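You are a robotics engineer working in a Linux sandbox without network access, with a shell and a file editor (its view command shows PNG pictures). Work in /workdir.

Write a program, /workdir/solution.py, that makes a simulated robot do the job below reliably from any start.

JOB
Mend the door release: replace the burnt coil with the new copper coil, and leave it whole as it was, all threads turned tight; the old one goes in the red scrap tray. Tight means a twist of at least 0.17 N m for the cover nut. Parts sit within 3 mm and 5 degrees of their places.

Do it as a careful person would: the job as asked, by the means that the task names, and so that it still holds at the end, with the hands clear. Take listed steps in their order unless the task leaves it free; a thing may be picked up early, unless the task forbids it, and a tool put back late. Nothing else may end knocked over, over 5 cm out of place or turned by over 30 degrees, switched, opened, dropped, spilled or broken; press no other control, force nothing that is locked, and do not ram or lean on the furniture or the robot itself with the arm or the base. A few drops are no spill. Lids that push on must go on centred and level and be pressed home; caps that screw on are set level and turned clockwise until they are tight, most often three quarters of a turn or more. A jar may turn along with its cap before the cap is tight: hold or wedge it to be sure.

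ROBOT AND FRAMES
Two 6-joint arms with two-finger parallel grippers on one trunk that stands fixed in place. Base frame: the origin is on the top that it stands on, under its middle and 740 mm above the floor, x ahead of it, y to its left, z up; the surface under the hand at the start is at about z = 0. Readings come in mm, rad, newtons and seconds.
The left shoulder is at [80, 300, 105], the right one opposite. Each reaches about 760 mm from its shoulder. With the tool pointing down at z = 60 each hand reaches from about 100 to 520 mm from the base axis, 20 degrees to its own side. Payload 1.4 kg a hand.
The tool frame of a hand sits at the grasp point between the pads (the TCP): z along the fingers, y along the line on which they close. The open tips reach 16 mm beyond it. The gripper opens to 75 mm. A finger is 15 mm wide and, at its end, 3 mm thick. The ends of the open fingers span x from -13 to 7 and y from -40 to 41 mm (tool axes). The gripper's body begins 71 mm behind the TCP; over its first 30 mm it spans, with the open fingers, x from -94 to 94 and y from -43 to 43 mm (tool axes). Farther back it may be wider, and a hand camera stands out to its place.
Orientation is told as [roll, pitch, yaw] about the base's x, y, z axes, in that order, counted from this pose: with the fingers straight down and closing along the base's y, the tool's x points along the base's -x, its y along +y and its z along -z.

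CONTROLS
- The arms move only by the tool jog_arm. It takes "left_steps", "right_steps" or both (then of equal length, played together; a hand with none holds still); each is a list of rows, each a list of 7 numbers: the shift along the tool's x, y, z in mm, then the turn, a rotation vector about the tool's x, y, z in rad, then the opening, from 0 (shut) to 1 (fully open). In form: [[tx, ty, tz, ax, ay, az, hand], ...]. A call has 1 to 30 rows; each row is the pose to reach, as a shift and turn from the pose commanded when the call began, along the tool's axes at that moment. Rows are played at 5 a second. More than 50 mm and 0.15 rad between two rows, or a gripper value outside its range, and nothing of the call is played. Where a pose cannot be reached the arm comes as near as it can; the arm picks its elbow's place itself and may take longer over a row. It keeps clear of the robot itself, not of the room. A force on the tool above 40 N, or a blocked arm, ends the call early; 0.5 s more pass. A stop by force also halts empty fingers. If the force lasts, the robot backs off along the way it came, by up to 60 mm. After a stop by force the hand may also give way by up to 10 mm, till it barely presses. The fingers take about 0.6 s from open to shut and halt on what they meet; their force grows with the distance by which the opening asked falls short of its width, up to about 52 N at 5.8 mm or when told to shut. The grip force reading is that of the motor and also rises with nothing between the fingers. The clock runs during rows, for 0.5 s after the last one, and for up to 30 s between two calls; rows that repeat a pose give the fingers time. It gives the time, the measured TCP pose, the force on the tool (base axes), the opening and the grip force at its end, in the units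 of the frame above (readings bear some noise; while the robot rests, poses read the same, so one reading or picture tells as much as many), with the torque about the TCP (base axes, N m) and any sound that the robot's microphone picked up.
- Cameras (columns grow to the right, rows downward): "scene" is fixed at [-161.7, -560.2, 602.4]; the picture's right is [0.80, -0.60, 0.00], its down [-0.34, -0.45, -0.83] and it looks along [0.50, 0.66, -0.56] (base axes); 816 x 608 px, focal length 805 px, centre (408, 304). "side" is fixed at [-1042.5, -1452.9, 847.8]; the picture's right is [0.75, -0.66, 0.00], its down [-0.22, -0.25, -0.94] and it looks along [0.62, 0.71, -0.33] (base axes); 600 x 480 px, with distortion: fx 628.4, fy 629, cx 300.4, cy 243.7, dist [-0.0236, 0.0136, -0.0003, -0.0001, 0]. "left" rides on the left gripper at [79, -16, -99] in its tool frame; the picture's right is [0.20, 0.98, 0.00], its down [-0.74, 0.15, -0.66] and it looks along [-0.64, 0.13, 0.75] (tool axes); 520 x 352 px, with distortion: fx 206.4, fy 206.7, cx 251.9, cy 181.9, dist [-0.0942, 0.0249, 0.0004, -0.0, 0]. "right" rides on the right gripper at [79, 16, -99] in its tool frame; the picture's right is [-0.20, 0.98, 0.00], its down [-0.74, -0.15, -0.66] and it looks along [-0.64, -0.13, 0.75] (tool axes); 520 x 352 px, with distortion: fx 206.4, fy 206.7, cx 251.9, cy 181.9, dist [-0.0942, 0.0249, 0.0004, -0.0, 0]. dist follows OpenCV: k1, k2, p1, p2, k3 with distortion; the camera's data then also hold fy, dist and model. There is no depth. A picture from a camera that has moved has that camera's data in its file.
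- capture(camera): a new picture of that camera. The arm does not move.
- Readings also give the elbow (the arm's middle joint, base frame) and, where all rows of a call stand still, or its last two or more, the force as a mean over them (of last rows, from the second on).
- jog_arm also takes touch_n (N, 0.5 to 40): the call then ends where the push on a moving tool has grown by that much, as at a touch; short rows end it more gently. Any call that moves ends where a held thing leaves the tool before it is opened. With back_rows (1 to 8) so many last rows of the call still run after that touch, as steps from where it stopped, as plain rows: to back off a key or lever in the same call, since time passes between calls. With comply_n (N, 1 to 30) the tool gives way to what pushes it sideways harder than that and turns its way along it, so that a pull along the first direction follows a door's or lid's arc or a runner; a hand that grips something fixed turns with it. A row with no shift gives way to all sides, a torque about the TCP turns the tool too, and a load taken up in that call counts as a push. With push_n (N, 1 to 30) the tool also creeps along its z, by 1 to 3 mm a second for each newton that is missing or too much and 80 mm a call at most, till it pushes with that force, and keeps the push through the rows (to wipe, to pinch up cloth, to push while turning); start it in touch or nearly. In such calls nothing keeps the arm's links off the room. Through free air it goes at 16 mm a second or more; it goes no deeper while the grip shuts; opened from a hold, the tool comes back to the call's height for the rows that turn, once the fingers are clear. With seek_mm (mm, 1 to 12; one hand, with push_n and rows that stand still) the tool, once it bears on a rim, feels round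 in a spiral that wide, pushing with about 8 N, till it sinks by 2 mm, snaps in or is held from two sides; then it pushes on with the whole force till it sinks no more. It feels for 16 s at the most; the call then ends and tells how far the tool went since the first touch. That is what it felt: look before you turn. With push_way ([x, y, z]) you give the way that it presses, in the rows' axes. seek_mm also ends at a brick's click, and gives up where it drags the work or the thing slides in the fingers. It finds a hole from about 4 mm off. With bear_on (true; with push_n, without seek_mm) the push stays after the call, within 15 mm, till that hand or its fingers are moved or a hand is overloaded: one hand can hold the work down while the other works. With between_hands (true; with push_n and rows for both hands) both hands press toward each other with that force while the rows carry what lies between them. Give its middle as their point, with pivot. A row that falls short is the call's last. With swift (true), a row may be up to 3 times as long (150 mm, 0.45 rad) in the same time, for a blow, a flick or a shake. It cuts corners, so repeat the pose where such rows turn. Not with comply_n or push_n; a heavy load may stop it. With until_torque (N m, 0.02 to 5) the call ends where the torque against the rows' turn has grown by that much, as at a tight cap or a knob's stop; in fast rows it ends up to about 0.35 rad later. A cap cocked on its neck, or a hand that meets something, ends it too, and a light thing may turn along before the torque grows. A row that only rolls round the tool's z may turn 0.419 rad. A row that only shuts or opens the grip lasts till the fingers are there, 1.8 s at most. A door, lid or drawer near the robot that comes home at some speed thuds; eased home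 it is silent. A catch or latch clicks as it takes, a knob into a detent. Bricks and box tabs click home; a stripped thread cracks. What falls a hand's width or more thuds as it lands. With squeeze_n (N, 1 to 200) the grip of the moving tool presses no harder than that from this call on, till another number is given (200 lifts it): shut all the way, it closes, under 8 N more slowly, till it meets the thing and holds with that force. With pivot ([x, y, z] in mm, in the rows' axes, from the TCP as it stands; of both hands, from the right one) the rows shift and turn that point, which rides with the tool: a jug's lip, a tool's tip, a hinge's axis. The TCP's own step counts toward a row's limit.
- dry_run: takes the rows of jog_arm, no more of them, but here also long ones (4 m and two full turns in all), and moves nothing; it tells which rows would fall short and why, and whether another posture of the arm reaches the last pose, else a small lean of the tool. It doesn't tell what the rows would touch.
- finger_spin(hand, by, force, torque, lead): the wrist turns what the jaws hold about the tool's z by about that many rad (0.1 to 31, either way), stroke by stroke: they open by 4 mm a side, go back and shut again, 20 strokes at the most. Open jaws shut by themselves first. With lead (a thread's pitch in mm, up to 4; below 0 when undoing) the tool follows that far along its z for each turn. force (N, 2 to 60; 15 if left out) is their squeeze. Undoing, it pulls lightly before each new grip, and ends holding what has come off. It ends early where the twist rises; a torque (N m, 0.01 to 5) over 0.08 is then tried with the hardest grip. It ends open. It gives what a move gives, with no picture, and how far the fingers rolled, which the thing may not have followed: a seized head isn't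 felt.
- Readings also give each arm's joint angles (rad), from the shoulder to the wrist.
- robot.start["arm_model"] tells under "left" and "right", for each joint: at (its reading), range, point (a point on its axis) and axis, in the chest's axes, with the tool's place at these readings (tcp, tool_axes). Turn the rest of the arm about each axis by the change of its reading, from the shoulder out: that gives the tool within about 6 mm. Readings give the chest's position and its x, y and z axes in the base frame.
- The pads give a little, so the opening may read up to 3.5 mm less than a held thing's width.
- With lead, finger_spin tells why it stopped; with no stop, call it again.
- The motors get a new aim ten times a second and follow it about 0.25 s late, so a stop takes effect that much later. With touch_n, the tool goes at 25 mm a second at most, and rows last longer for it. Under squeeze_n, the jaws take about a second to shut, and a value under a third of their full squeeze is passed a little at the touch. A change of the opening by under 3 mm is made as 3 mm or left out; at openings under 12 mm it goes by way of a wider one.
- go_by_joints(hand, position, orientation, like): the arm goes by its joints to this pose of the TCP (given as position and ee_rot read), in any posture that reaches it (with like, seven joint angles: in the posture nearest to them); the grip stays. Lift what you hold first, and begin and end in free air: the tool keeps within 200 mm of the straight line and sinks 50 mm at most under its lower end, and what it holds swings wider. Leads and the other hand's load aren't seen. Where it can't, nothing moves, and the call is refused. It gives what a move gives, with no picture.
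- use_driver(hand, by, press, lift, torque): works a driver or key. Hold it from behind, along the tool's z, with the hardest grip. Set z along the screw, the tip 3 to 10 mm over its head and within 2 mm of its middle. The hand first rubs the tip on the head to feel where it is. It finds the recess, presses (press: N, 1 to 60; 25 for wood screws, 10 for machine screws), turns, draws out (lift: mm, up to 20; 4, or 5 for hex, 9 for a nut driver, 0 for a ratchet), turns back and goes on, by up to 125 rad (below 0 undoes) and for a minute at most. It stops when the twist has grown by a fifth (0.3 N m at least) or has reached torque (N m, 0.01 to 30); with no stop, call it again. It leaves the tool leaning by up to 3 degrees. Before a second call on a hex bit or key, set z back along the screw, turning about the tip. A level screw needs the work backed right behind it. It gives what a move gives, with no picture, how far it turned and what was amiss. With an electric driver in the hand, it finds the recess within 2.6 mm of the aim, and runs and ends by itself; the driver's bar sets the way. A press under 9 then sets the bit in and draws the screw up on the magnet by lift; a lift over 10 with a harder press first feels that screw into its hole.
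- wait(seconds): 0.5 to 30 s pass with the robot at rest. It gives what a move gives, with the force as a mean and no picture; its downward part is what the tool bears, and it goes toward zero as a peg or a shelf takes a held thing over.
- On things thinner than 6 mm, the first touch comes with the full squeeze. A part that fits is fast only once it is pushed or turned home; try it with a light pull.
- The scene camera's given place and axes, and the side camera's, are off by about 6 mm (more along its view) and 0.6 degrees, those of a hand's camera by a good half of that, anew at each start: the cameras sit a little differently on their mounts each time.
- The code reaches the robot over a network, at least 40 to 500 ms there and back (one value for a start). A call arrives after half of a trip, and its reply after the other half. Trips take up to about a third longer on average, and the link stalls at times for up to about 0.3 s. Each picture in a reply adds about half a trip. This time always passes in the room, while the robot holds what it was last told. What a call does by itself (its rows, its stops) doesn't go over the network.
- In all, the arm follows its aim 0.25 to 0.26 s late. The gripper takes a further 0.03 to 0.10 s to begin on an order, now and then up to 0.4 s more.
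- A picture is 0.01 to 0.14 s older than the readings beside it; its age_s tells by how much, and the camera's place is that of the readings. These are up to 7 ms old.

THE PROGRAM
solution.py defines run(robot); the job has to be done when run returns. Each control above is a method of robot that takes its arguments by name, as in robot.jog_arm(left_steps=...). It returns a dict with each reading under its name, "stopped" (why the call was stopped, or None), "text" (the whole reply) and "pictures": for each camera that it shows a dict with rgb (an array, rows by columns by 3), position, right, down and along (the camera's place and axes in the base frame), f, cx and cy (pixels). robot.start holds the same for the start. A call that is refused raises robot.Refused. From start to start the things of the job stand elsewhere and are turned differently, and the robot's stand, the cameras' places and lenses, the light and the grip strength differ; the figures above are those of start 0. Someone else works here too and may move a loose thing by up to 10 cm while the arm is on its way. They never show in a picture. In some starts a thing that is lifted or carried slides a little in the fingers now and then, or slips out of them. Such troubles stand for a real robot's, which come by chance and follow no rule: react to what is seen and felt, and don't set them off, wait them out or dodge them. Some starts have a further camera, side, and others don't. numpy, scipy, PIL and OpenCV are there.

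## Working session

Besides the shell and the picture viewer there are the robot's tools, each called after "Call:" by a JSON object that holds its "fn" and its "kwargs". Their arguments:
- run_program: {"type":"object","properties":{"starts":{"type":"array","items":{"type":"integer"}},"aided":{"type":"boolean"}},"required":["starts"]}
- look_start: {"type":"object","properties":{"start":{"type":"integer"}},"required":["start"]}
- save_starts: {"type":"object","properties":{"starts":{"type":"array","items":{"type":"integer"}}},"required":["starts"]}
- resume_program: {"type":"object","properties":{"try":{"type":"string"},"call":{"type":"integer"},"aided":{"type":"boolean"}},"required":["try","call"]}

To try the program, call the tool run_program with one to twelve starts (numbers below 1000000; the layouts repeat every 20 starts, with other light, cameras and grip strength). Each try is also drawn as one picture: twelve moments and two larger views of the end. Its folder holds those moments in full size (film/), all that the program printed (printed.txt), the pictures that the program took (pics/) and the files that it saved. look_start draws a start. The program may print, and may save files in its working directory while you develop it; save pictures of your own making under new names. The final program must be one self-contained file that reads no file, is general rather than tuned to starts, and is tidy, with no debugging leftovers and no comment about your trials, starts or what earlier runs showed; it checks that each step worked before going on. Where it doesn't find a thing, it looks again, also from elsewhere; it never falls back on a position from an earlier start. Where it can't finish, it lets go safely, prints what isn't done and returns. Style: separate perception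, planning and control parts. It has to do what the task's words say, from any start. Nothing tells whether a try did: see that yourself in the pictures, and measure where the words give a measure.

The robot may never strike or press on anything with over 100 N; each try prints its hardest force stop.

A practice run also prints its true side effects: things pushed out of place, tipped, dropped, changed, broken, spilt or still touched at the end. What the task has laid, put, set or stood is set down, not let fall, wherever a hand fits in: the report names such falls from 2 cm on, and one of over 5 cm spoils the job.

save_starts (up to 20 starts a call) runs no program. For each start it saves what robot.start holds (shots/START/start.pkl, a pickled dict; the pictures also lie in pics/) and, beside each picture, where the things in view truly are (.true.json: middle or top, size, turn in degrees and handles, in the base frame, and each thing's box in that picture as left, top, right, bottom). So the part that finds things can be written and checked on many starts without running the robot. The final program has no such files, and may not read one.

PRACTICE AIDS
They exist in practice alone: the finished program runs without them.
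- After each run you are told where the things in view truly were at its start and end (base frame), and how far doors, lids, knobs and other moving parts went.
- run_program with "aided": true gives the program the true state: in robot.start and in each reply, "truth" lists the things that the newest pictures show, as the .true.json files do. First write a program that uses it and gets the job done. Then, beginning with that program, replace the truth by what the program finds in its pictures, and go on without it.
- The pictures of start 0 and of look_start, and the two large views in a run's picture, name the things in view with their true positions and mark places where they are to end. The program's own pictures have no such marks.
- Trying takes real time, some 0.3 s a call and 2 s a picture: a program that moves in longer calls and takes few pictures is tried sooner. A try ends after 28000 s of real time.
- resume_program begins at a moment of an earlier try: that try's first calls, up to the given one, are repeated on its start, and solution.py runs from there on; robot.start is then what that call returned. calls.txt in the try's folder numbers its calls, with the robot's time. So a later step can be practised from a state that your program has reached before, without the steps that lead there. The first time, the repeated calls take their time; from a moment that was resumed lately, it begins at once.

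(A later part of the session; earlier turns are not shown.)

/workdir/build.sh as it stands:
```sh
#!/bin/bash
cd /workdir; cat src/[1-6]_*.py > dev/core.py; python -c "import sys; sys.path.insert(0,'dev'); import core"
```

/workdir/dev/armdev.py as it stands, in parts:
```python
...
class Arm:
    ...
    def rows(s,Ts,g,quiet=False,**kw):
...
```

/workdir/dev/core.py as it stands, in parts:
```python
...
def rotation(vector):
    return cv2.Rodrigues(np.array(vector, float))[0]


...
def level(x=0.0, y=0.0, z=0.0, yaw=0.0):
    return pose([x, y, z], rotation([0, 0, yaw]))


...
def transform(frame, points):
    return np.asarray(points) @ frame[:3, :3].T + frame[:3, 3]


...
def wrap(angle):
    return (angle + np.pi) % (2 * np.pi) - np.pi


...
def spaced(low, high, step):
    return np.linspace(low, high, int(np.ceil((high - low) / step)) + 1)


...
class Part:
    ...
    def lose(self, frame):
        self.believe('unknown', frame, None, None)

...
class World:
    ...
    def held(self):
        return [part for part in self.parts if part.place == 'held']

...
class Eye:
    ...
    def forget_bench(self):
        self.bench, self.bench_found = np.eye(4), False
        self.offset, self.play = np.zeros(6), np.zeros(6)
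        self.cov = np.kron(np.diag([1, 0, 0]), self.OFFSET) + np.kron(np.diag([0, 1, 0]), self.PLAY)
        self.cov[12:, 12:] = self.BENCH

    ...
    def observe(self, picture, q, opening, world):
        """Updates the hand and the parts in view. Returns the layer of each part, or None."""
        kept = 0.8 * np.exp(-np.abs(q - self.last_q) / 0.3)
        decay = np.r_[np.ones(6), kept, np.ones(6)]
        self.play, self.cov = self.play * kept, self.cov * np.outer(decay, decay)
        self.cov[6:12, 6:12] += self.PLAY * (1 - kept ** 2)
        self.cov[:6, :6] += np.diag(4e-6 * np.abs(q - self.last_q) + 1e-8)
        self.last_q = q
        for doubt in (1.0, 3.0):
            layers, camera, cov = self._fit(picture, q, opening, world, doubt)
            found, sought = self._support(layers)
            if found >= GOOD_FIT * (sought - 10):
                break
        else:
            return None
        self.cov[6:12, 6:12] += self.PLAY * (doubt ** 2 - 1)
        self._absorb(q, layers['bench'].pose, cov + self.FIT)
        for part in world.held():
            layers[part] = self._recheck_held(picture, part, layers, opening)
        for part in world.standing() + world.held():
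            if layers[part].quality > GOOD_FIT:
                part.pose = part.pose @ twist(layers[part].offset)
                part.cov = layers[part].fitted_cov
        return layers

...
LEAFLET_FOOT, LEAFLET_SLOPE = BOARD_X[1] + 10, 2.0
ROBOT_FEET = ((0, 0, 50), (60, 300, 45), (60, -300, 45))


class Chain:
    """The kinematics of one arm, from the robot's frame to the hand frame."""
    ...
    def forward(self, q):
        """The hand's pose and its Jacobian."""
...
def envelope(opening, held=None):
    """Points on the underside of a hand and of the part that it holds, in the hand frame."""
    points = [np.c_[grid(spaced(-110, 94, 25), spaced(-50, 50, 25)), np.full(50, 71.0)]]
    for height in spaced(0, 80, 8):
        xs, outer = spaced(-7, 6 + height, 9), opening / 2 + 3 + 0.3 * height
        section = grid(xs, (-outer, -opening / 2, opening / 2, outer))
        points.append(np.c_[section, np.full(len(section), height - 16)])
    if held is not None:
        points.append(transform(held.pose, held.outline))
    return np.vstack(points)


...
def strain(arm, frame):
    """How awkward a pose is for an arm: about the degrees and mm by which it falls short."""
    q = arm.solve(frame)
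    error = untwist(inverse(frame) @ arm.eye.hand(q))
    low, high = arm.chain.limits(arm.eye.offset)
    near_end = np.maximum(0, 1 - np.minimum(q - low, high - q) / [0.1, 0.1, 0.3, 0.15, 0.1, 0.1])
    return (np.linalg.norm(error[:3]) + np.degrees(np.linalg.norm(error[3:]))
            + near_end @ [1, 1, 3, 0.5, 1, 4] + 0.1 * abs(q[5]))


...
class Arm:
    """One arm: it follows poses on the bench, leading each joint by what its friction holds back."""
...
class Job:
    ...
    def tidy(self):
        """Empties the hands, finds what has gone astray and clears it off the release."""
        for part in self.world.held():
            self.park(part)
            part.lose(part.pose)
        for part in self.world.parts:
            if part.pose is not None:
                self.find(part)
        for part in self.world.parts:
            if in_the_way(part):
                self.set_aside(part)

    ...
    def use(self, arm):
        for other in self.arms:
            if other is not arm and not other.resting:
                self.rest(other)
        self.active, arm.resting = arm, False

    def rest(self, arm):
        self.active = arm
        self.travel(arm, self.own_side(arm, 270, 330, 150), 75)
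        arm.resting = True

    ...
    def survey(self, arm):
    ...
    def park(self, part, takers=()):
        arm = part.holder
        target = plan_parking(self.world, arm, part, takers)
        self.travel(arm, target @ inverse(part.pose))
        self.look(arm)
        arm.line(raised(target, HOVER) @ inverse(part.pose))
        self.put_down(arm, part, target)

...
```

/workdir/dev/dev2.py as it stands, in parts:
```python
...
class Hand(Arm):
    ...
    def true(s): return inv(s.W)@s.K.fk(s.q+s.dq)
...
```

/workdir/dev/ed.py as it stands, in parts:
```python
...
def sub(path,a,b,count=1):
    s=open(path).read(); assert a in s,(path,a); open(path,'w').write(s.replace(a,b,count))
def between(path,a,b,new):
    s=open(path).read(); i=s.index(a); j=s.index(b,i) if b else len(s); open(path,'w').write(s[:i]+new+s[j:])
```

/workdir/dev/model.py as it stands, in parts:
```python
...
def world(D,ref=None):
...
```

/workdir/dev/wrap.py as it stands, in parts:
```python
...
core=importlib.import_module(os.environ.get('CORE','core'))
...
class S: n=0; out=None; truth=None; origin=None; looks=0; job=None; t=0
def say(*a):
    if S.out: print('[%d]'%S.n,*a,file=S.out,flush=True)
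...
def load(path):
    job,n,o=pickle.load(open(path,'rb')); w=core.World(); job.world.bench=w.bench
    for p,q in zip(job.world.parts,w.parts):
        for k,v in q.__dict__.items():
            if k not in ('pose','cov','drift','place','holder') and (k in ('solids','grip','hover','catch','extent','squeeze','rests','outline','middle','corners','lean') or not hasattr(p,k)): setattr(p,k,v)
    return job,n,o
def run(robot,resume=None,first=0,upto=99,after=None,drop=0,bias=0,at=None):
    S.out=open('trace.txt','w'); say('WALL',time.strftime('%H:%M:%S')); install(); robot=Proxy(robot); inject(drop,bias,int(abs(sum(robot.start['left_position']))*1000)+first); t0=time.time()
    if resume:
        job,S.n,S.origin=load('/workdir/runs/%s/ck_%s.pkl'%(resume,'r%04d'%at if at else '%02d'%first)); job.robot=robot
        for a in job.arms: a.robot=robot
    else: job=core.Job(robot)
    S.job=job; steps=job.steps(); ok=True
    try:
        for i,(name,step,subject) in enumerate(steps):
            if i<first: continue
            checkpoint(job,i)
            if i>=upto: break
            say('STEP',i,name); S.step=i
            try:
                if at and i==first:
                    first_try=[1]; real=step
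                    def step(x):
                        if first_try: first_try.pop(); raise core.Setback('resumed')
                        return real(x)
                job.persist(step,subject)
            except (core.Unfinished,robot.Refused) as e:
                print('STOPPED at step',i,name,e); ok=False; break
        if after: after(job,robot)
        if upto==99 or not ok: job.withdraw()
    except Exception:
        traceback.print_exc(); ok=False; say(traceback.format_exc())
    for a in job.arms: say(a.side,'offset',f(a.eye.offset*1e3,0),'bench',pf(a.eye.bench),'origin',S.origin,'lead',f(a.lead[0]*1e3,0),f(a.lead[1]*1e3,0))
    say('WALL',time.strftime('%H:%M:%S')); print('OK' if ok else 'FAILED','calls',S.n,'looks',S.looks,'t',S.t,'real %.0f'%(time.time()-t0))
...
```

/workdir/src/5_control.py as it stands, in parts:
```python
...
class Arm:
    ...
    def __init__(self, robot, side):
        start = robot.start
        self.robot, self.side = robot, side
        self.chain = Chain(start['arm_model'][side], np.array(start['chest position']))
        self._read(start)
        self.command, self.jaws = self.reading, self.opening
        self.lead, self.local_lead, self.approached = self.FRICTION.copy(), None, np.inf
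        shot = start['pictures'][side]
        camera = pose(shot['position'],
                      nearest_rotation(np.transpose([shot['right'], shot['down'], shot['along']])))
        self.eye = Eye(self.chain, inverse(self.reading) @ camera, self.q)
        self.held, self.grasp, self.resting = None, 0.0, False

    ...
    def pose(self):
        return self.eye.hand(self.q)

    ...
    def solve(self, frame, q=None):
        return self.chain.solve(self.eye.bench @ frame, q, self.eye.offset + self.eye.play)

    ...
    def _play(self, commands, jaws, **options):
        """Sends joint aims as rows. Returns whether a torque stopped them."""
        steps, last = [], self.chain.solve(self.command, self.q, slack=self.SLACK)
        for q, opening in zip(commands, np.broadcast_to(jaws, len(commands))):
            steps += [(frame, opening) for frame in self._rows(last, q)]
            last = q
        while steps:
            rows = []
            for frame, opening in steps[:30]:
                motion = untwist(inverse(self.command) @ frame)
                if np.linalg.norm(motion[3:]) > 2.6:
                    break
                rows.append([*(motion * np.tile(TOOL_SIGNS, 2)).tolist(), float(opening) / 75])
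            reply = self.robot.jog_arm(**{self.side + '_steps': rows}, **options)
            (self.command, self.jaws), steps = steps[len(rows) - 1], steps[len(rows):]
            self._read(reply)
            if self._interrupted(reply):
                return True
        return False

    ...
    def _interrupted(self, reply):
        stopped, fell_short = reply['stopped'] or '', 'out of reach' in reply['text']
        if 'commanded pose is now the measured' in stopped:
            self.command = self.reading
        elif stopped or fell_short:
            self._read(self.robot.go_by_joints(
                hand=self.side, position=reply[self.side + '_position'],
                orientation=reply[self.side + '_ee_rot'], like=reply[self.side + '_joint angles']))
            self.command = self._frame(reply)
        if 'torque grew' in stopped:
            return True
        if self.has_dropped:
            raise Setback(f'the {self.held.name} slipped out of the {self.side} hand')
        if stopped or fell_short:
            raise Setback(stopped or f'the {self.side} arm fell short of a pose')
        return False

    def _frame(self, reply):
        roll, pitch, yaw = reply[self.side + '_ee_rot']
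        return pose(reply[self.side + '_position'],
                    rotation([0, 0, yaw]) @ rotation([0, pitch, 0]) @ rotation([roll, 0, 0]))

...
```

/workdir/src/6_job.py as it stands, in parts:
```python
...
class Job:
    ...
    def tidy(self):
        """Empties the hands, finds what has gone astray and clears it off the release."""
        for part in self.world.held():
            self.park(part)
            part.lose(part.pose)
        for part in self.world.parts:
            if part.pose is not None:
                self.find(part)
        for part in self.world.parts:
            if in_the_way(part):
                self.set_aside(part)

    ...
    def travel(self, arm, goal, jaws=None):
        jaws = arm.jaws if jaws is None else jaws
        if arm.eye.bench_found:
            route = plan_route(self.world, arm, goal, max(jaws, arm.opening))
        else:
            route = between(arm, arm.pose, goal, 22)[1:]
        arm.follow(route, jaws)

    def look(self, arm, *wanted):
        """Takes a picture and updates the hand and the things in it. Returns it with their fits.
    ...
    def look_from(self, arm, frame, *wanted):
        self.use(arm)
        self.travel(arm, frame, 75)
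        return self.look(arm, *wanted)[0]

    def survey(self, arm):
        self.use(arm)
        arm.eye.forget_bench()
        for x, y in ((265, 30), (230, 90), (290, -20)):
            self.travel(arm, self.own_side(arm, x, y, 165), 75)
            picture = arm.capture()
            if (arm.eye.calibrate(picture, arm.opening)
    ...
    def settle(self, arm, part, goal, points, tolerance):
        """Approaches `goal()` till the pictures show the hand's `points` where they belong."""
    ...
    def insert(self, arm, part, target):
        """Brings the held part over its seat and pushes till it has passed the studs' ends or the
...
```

View /workdir/runs/029_start134/film/07_1006s.png

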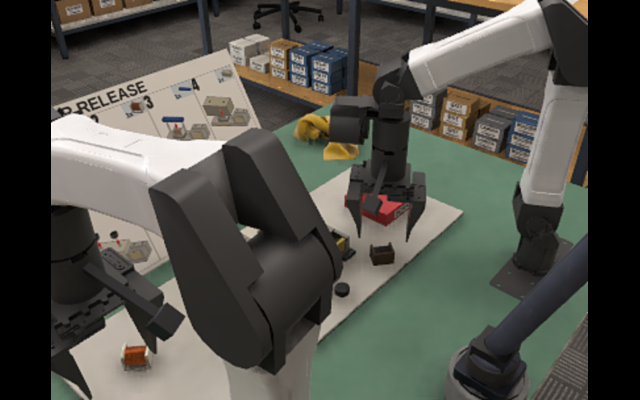

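```bash
cd /workdir && cp -r src dev/src_029 && PYTHONPATH=dev python3 - <<'E'
from ed import *
sub(L,"spaced(-7, 6 + height, 9), opening / 2","spaced(-7, 6 + 1.15 * height, 9), opening / 2")
sub(L,"""ROBOT_FEET = ((0, 0, 50), (60, 300, 45), (60, -300, 45))
""","""ROBOT_FEET = ((0, 0, 50), (60, 300, 45), (60, -300, 45))
# The camera and the fingers' root in the hand frame, and how near each may come to the arm's base.
HAND_BULK, BASE_ROOM = ((-95, 0, 65), (20, 0, 40)), (102, 160)
""")
sub(L,"""    return (np.linalg.norm(error[:3]) + np.degrees(np.linalg.norm(error[3:]))
            + near_end @ [1, 1, 3, 0.5, 1, 4] + 0.1 * abs(q[5]))
""","""    to_base = transform(arm.chain.forward(q)[0], HAND_BULK) - arm.chain.points[0]
    cramped = max(0, *(BASE_ROOM - np.linalg.norm(to_base, axis=1)))
    return (np.linalg.norm(error[:3]) + np.degrees(np.linalg.norm(error[3:]))
            + near_end @ [1, 1, 3, 0.5, 1, 4] + 0.1 * abs(q[5]) + cramped / 4)
""")
# command resync that survives a refusal
sub(C,"self.held, self.grasp, self.resting = None, 0.0, False","self.held, self.grasp, self.resting, self.adrift = None, 0.0, False, False")
sub(C,'''        """Sends joint aims as rows. Returns whether a torque stopped them."""
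''','''        """Sends joint aims as rows. Returns whether a torque stopped them."""
        if self.adrift:
            self._anchor()
''')
between(C,"        if 'commanded pose is now the measured' in stopped:","        if 'torque grew' in stopped:","""        if 'commanded pose is now the measured' in stopped:
            self.command, self.adrift = self.reading, False
        elif stopped or fell_short:
            self._anchor()
""")
s=open(C).read()
i=s.index("    def _frame(self, reply):")
s=s[:i]+'''    def _anchor(self):
        """Commands the pose where the arm is, as its aim is not known once a call is cut short."""
        self.command, self.adrift = self.reading, False
        try:
            self._read(self.robot.go_by_joints(hand=self.side, **self.posture))
        except self.robot.Refused:
            self.adrift = True

    def _read(self, reply):
        position, angles, joints = (reply[f'{self.side}_{name}']
                                    for name in ('position', 'ee_rot', 'joint angles'))
        self.posture = {'position': position, 'orientation': angles, 'like': joints}
        roll, pitch, yaw = (rotation(turn) for turn in np.diag(angles))
        self.reading, self.opening = pose(position, yaw @ pitch @ roll), reply[self.side + '_grip_width']
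        self.q = self.chain.solve(self.reading, np.array(joints)[self.chain.joints], slack=self.SLACK)


'''
open(C,'w').write(s)
sub(J,"""        self.use(arm)
        self.travel(arm, part.pose @ grip, opening)
        self.look(arm, part)
        pads = np.array([[-20.0, 0, 0], [20.0, 0, 0]])
        part.failed_grips.append((arm, part.pose @ grip))
        self.settle(""","""        self.use(arm)
        try:
            self.travel(arm, part.pose @ grip, opening)
        except Setback:
            part.failed_grips.append((arm, part.pose @ grip))
            raise
        self.look(arm, part)
        pads = np.array([[-20.0, 0, 0], [20.0, 0, 0]])
        part.failed_grips.append((arm, part.pose @ grip))
        self.settle(""")
E
cat dev/ed.py; sed -n '/def _interrupted/,$p' src/5_control.py
```

```text
G,T,P,L,C,J=['/workdir/src/%s.py'%n for n in '1_geometry 2_things 3_perception 4_planning 5_control 6_job'.split()]
W='/workdir/dev/wrap.py'
def sub(path,a,b,count=1):
    s=open(path).read(); assert a in s,(path,a); open(path,'w').write(s.replace(a,b,count))
def between(path,a,b,new):
    s=open(path).read(); i=s.index(a); j=s.index(b,i) if b else len(s); open(path,'w').write(s[:i]+new+s[j:])
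    def _interrupted(self, reply):
        stopped, fell_short = reply['stopped'] or '', 'out of reach' in reply['text']
        if 'commanded pose is now the measured' in stopped:
            self.command, self.adrift = self.reading, False
        elif stopped or fell_short:
            self._anchor()
        if 'torque grew' in stopped:
            return True
        if self.has_dropped:
            raise Setback(f'the {self.held.name} slipped out of the {self.side} hand')
        if stopped or fell_short:
            raise Setback(stopped or f'the {self.side} arm fell short of a pose')
        return False

    def _anchor(self):
        """Commands the pose where the arm is, as its aim is not known once a call is cut short."""
        self.command, self.adrift = self.reading, False
        try:
            self._read(self.robot.go_by_joints(hand=self.side, **self.posture))
        except self.robot.Refused:
            self.adrift = True

    def _read(self, reply):
        position, angles, joints = (reply[f'{self.side}_{name}']
                                    for name in ('position', 'ee_rot', 'joint angles'))
        self.posture = {'position': position, 'orientation': angles, 'like': joints}
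        roll, pitch, yaw = (rotation(turn) for turn in np.diag(angles))
        self.reading, self.opening = pose(position, yaw @ pitch @ roll), reply[self.side + '_grip_width']
        self.q = self.chain.solve(self.reading, np.array(joints)[self.chain.joints], slack=self.SLACK)
```

```bash
cd /workdir && grep -c "LOOK FAILED" runs/02[4-9]*/trace.txt 2>/dev/null | grep -v ":0"; PYTHONPATH=dev python3 - <<'E'
from ed import *
sub(P,"""        self.bench, self.bench_found = np.eye(4), False
""","""        self.bench, self.bench_found, self.misses = np.eye(4), False, 0
""")
sub(P,"""        else:
            return None
        self.cov[6:12, 6:12] += self.PLAY * (doubt ** 2 - 1)
        self._absorb""","""        else:
            self.misses += 1
            return None
        self.misses = 0
        self.cov[6:12, 6:12] += self.PLAY * (doubt ** 2 - 1)
        self._absorb""")
sub(J,"""        for part in self.world.held():
            self.park(part)
            part.lose(part.pose)
        for part in self.world.parts:
            if part.pose""","""        for part in self.world.held():
            self.park(part)
            part.lose(part.pose)
        if self.active.eye.misses > 1:
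            self.rest(self.active)
            self.survey(self.active)
        for part in self.world.parts:
            if part.pose""")
E
./build.sh; awk 'length>104' dev/core.py; grep -B3 -A3 "LOOK FAILED" runs/029_start139/trace.txt | cut -c1-150 | head -40
```

```text
runs/024_start32/trace.txt:1
runs/029_start139/trace.txt:5
        self.reading, self.opening = pose(position, yaw @ pitch @ roll), reply[self.side + '_grip_width']
[450] > travel  left (1.2 100.4 69.1)(0.0 0.0 57.9) 75.00
[451]     jog_arm left 22  t 1180.2 w 74.6 F [7.3, -4.1, 2.0] Mz -0.06 
[451]     track left run (-160 -149 287 -144 3 1846) err (-3 4 -5 4 -3 -4) lag (-6 -33 22 -24 3 18) mm (0.6 0.2 0.3)
[452] LOOK FAILED (1.8 100.6 69.4)(0.1 0.2 57.8)
[452] < seek_fallen RAISED the left hand does not make out the bench
[452] < find RAISED the left hand does not make out the bench
[452] > recover 
--
[463] > travel  left (0.6 109.2 69.0)(0.0 0.0 56.8) 75.00
[464]     jog_arm left 21  t 1229.9 w 74.6 F [7.9, -3.7, 1.7] Mz -0.08 
[464]     track left run (-203 -144 247 -125 16 1784) err (-2 -3 -2 2 -2 0) lag (-6 -28 20 -23 17 13) mm (0.4 0.2 1.3)
[465] LOOK FAILED (1.0 109.4 70.4)(-0.2 0.1 57.0)
[465] < seek_fallen RAISED the left hand does not make out the bench
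[465] < find RAISED the left hand does not make out the bench
[465] > recover 
--
[466] > travel  left (-0.2 104.0 135.0)(0.0 0.0 0.0) 75.00
[467]     jog_arm left 13  t 1235.3 w 74.6 F [-6.9, 3.6, -3.9] Mz 0.04 
[467]     track left run (106 134 -431 305 1 -878) err (0 -3 5 -4 -3 3) lag (7 19 -21 22 -11 -16) mm (-0.4 -0.6 -0.3)
[468] LOOK FAILED (-0.6 103.5 134.7)(-0.2 -0.0 0.1)
[468] < find RAISED the left hand does not make out the bench
[468] > recover 
[468] RECOVER step 12 call 468
--
[476] > travel  left (0.4 110.0 69.1)(0.0 0.0 56.5) 75.00
[477]     jog_arm left 22  t 1259.2 w 74.6 F [7.3, -2.9, 1.6] Mz -0.1 
[477]     track left run (-194 -153 292 -127 -3 1832) err (-1 0 -2 -1 -1 -0) lag (-7 -31 22 -22 -13 14) mm (0.8 -0.2 0.4)
[478] LOOK FAILED (1.2 109.9 69.5)(-0.1 0.1 56.6)
[478] < seek_fallen RAISED the left hand does not make out the bench
[478] < find RAISED the left hand does not make out the bench
[478] > recover 
--
[483] > travel  left (-0.4 103.5 69.1)(0.0 0.0 58.7) 75.00
[484]     jog_arm left 22  t 1280.8 w 74.6 F [6.5, -3.7, 1.2] Mz -0.06 
[484]     track left run (-175 -160 307 -137 -2 1855) err (-1 -6 6 -2 4 -0) lag (-7 -24 14 -21 11 14) mm (-0.6 1.4 0.2)
[485] LOOK FAILED (-1.0 104.9 69.3)(-0.1 -0.3 58.8)
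[485] < seek_fallen RAISED the left hand does not make out the bench
[485] < find RAISED the left hand does not make out the bench
[485] > recover 
```

```bash
cd /workdir && PYTHONPATH=dev python3 - <<'E'
from ed import *
sub(J,"""            self.rest(self.active)
            self.survey(self.active)
""","""            self.rest(self.active)
            for arm in self.arms:
                self.survey(arm)
""")
sub(J,'''"""Empties the hands, finds what has gone astray and clears it off the release."""''','''"""Empties the hands, finds all that has gone astray and clears the release of it."""''')
sub(C,"""        self.reading, self.opening = pose(position, yaw @ pitch @ roll), reply[self.side + '_grip_width']
""","""        self.reading = pose(position, yaw @ pitch @ roll)
        self.opening = reply[self.side + '_grip_width']
""")
sub(W,"drop=0,bias=0,at=None):","drop=0,bias=0,at=None,shift=None):")
sub(W,"""            say('STEP',i,name); S.step=i
""","""            say('STEP',i,name); S.step=i
            if shift==i:
                say('INJECT bench shift')
                for a in job.arms: a.eye.bench=a.eye.bench@core.level(-20,30,0,0.04)
""")
E
./build.sh; awk 'length>104' dev/core.py; cp dev/core.py dev/core031.py; cat > solution.py <<'E'
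import sys; sys.path.insert(0,'/workdir/dev')
import wrap
def run(robot):
    k=int(abs(sum(robot.start['right_position']))*10)
    wrap.run(robot,drop=0.3,bias=2.5*(k%2),shift=9 if k%3==0 else None)
E
cp solution.py dev/solution_wrap.py; sed -n '/^def survey/,+3p' src/6_job.py; python3 - <<'E'
import sys; sys.path.insert(0,'/workdir/dev')
import pickle,numpy as np,json,glob
from core import *
for k in range(20):
    st=pickle.load(open(f'/workdir/shots/{k}/start.pkl','rb'))
    class R: start=st
    arm=Arm(R,'left')
    t=json.load(open(glob.glob(f'/workdir/shots/{k}/pics/*scene*.true.json')[0])); t=t if isinstance(t,list) else t.get('things',t)
    c={x['name']:x for x in t}['copper coil']; p=c['centre']; y=np.radians(c.get('turn',c.get('turned',0)) or 0) if 'turn' in c or 'turned' in c else None
    if k==0: print(c)
    print(k,[round(strain(arm,level(p[0],p[1],36,yaw)),1) for yaw in (-1.5,-.75,0,.75,1.5)],end='; ')
E
```

```text
{'name': 'copper coil', 'centre': [308.0, 304.0, 22.0], 'size': [36.0, 26.0, 28.0], 'yaw': 171.0, 'tilt': 0, 'foot_top_z': [8.0, 36.0], 'box': [283, 251, 314, 282]}
0 [np.float64(0.1), np.float64(0.1), np.float64(0.0), np.float64(0.1), np.float64(0.1)]; 1 [np.float64(0.1), np.float64(0.1), np.float64(0.0), np.float64(0.1), np.float64(0.1)]; 2 [np.float64(0.2), np.float64(0.1), np.float64(0.0), np.float64(0.0), np.float64(0.1)]; 3 [np.float64(0.1), np.float64(0.0), np.float64(0.0), np.float64(0.1), np.float64(0.2)]; 4 [np.float64(0.1), np.float64(0.0), np.float64(0.0), np.float64(0.1), np.float64(0.2)]; 5 [np.float64(0.1), np.float64(0.0), np.float64(0.0), np.float64(0.1), np.float64(0.2)]; 6 [np.float64(0.1), np.float64(0.1), np.float64(0.0), np.float64(0.1), np.float64(0.1)]; 7 [np.float64(0.1), np.float64(0.0), np.float64(0.0), np.float64(0.1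), np.float64(0.2)]; 8 [np.float64(0.2), np.float64(0.1), np.float64(0.0), np.float64(0.0), np.float64(0.1)]; 9 [np.float64(0.1), np.float64(0.1), np.float64(0.0), np.float64(0.1), np.float64(0.2)]; 10 [np.float64(0.1), np.float64(0.1), np.float64(0.0), np.float64(0.1), np.float64(0.1)]; 11 [np.float64(0.2), np.float64(0.1), np.float64(0.0), np.float64(0.0), np.float64(0.1)]; 12 [np.float64(0.1), np.float64(0.0), np.float64(0.0), np.float64(0.1), np.float64(0.2)]; 13 [np.float64(10.7), np.float64(13.9), np.float64(23.0), np.float64(12.4), np.float64(7.7)]; 14 [np.float64(0.1), np.float64(0.1), np.float64(0.0), np.float64(0.1), np.float64(0.1)]; 15 [np.float64(0.2), np.float64(0.1), np.float64(0.0), np.float64(0.0), np.float64(0.1)]; 16 [np.float64(0.1), np.float64(0.0), np.float64(0.0), np.float64(0.1), np.float64(0.2)]; 17 [np.float64(0.2), np.float64(0.1), np.float64(0.0), np.float64(0.0), np.float64(0.1)]; 18 [np.float64(0.1), np.float64(0.1), np.float64(0.0), np.float64(0.1), np.float64(0.1)]; 19 [np.float64(0.1), np.float64(0.1), np.float64(0.0), np.float64(0.1), np.float64(0.1)]; 
```

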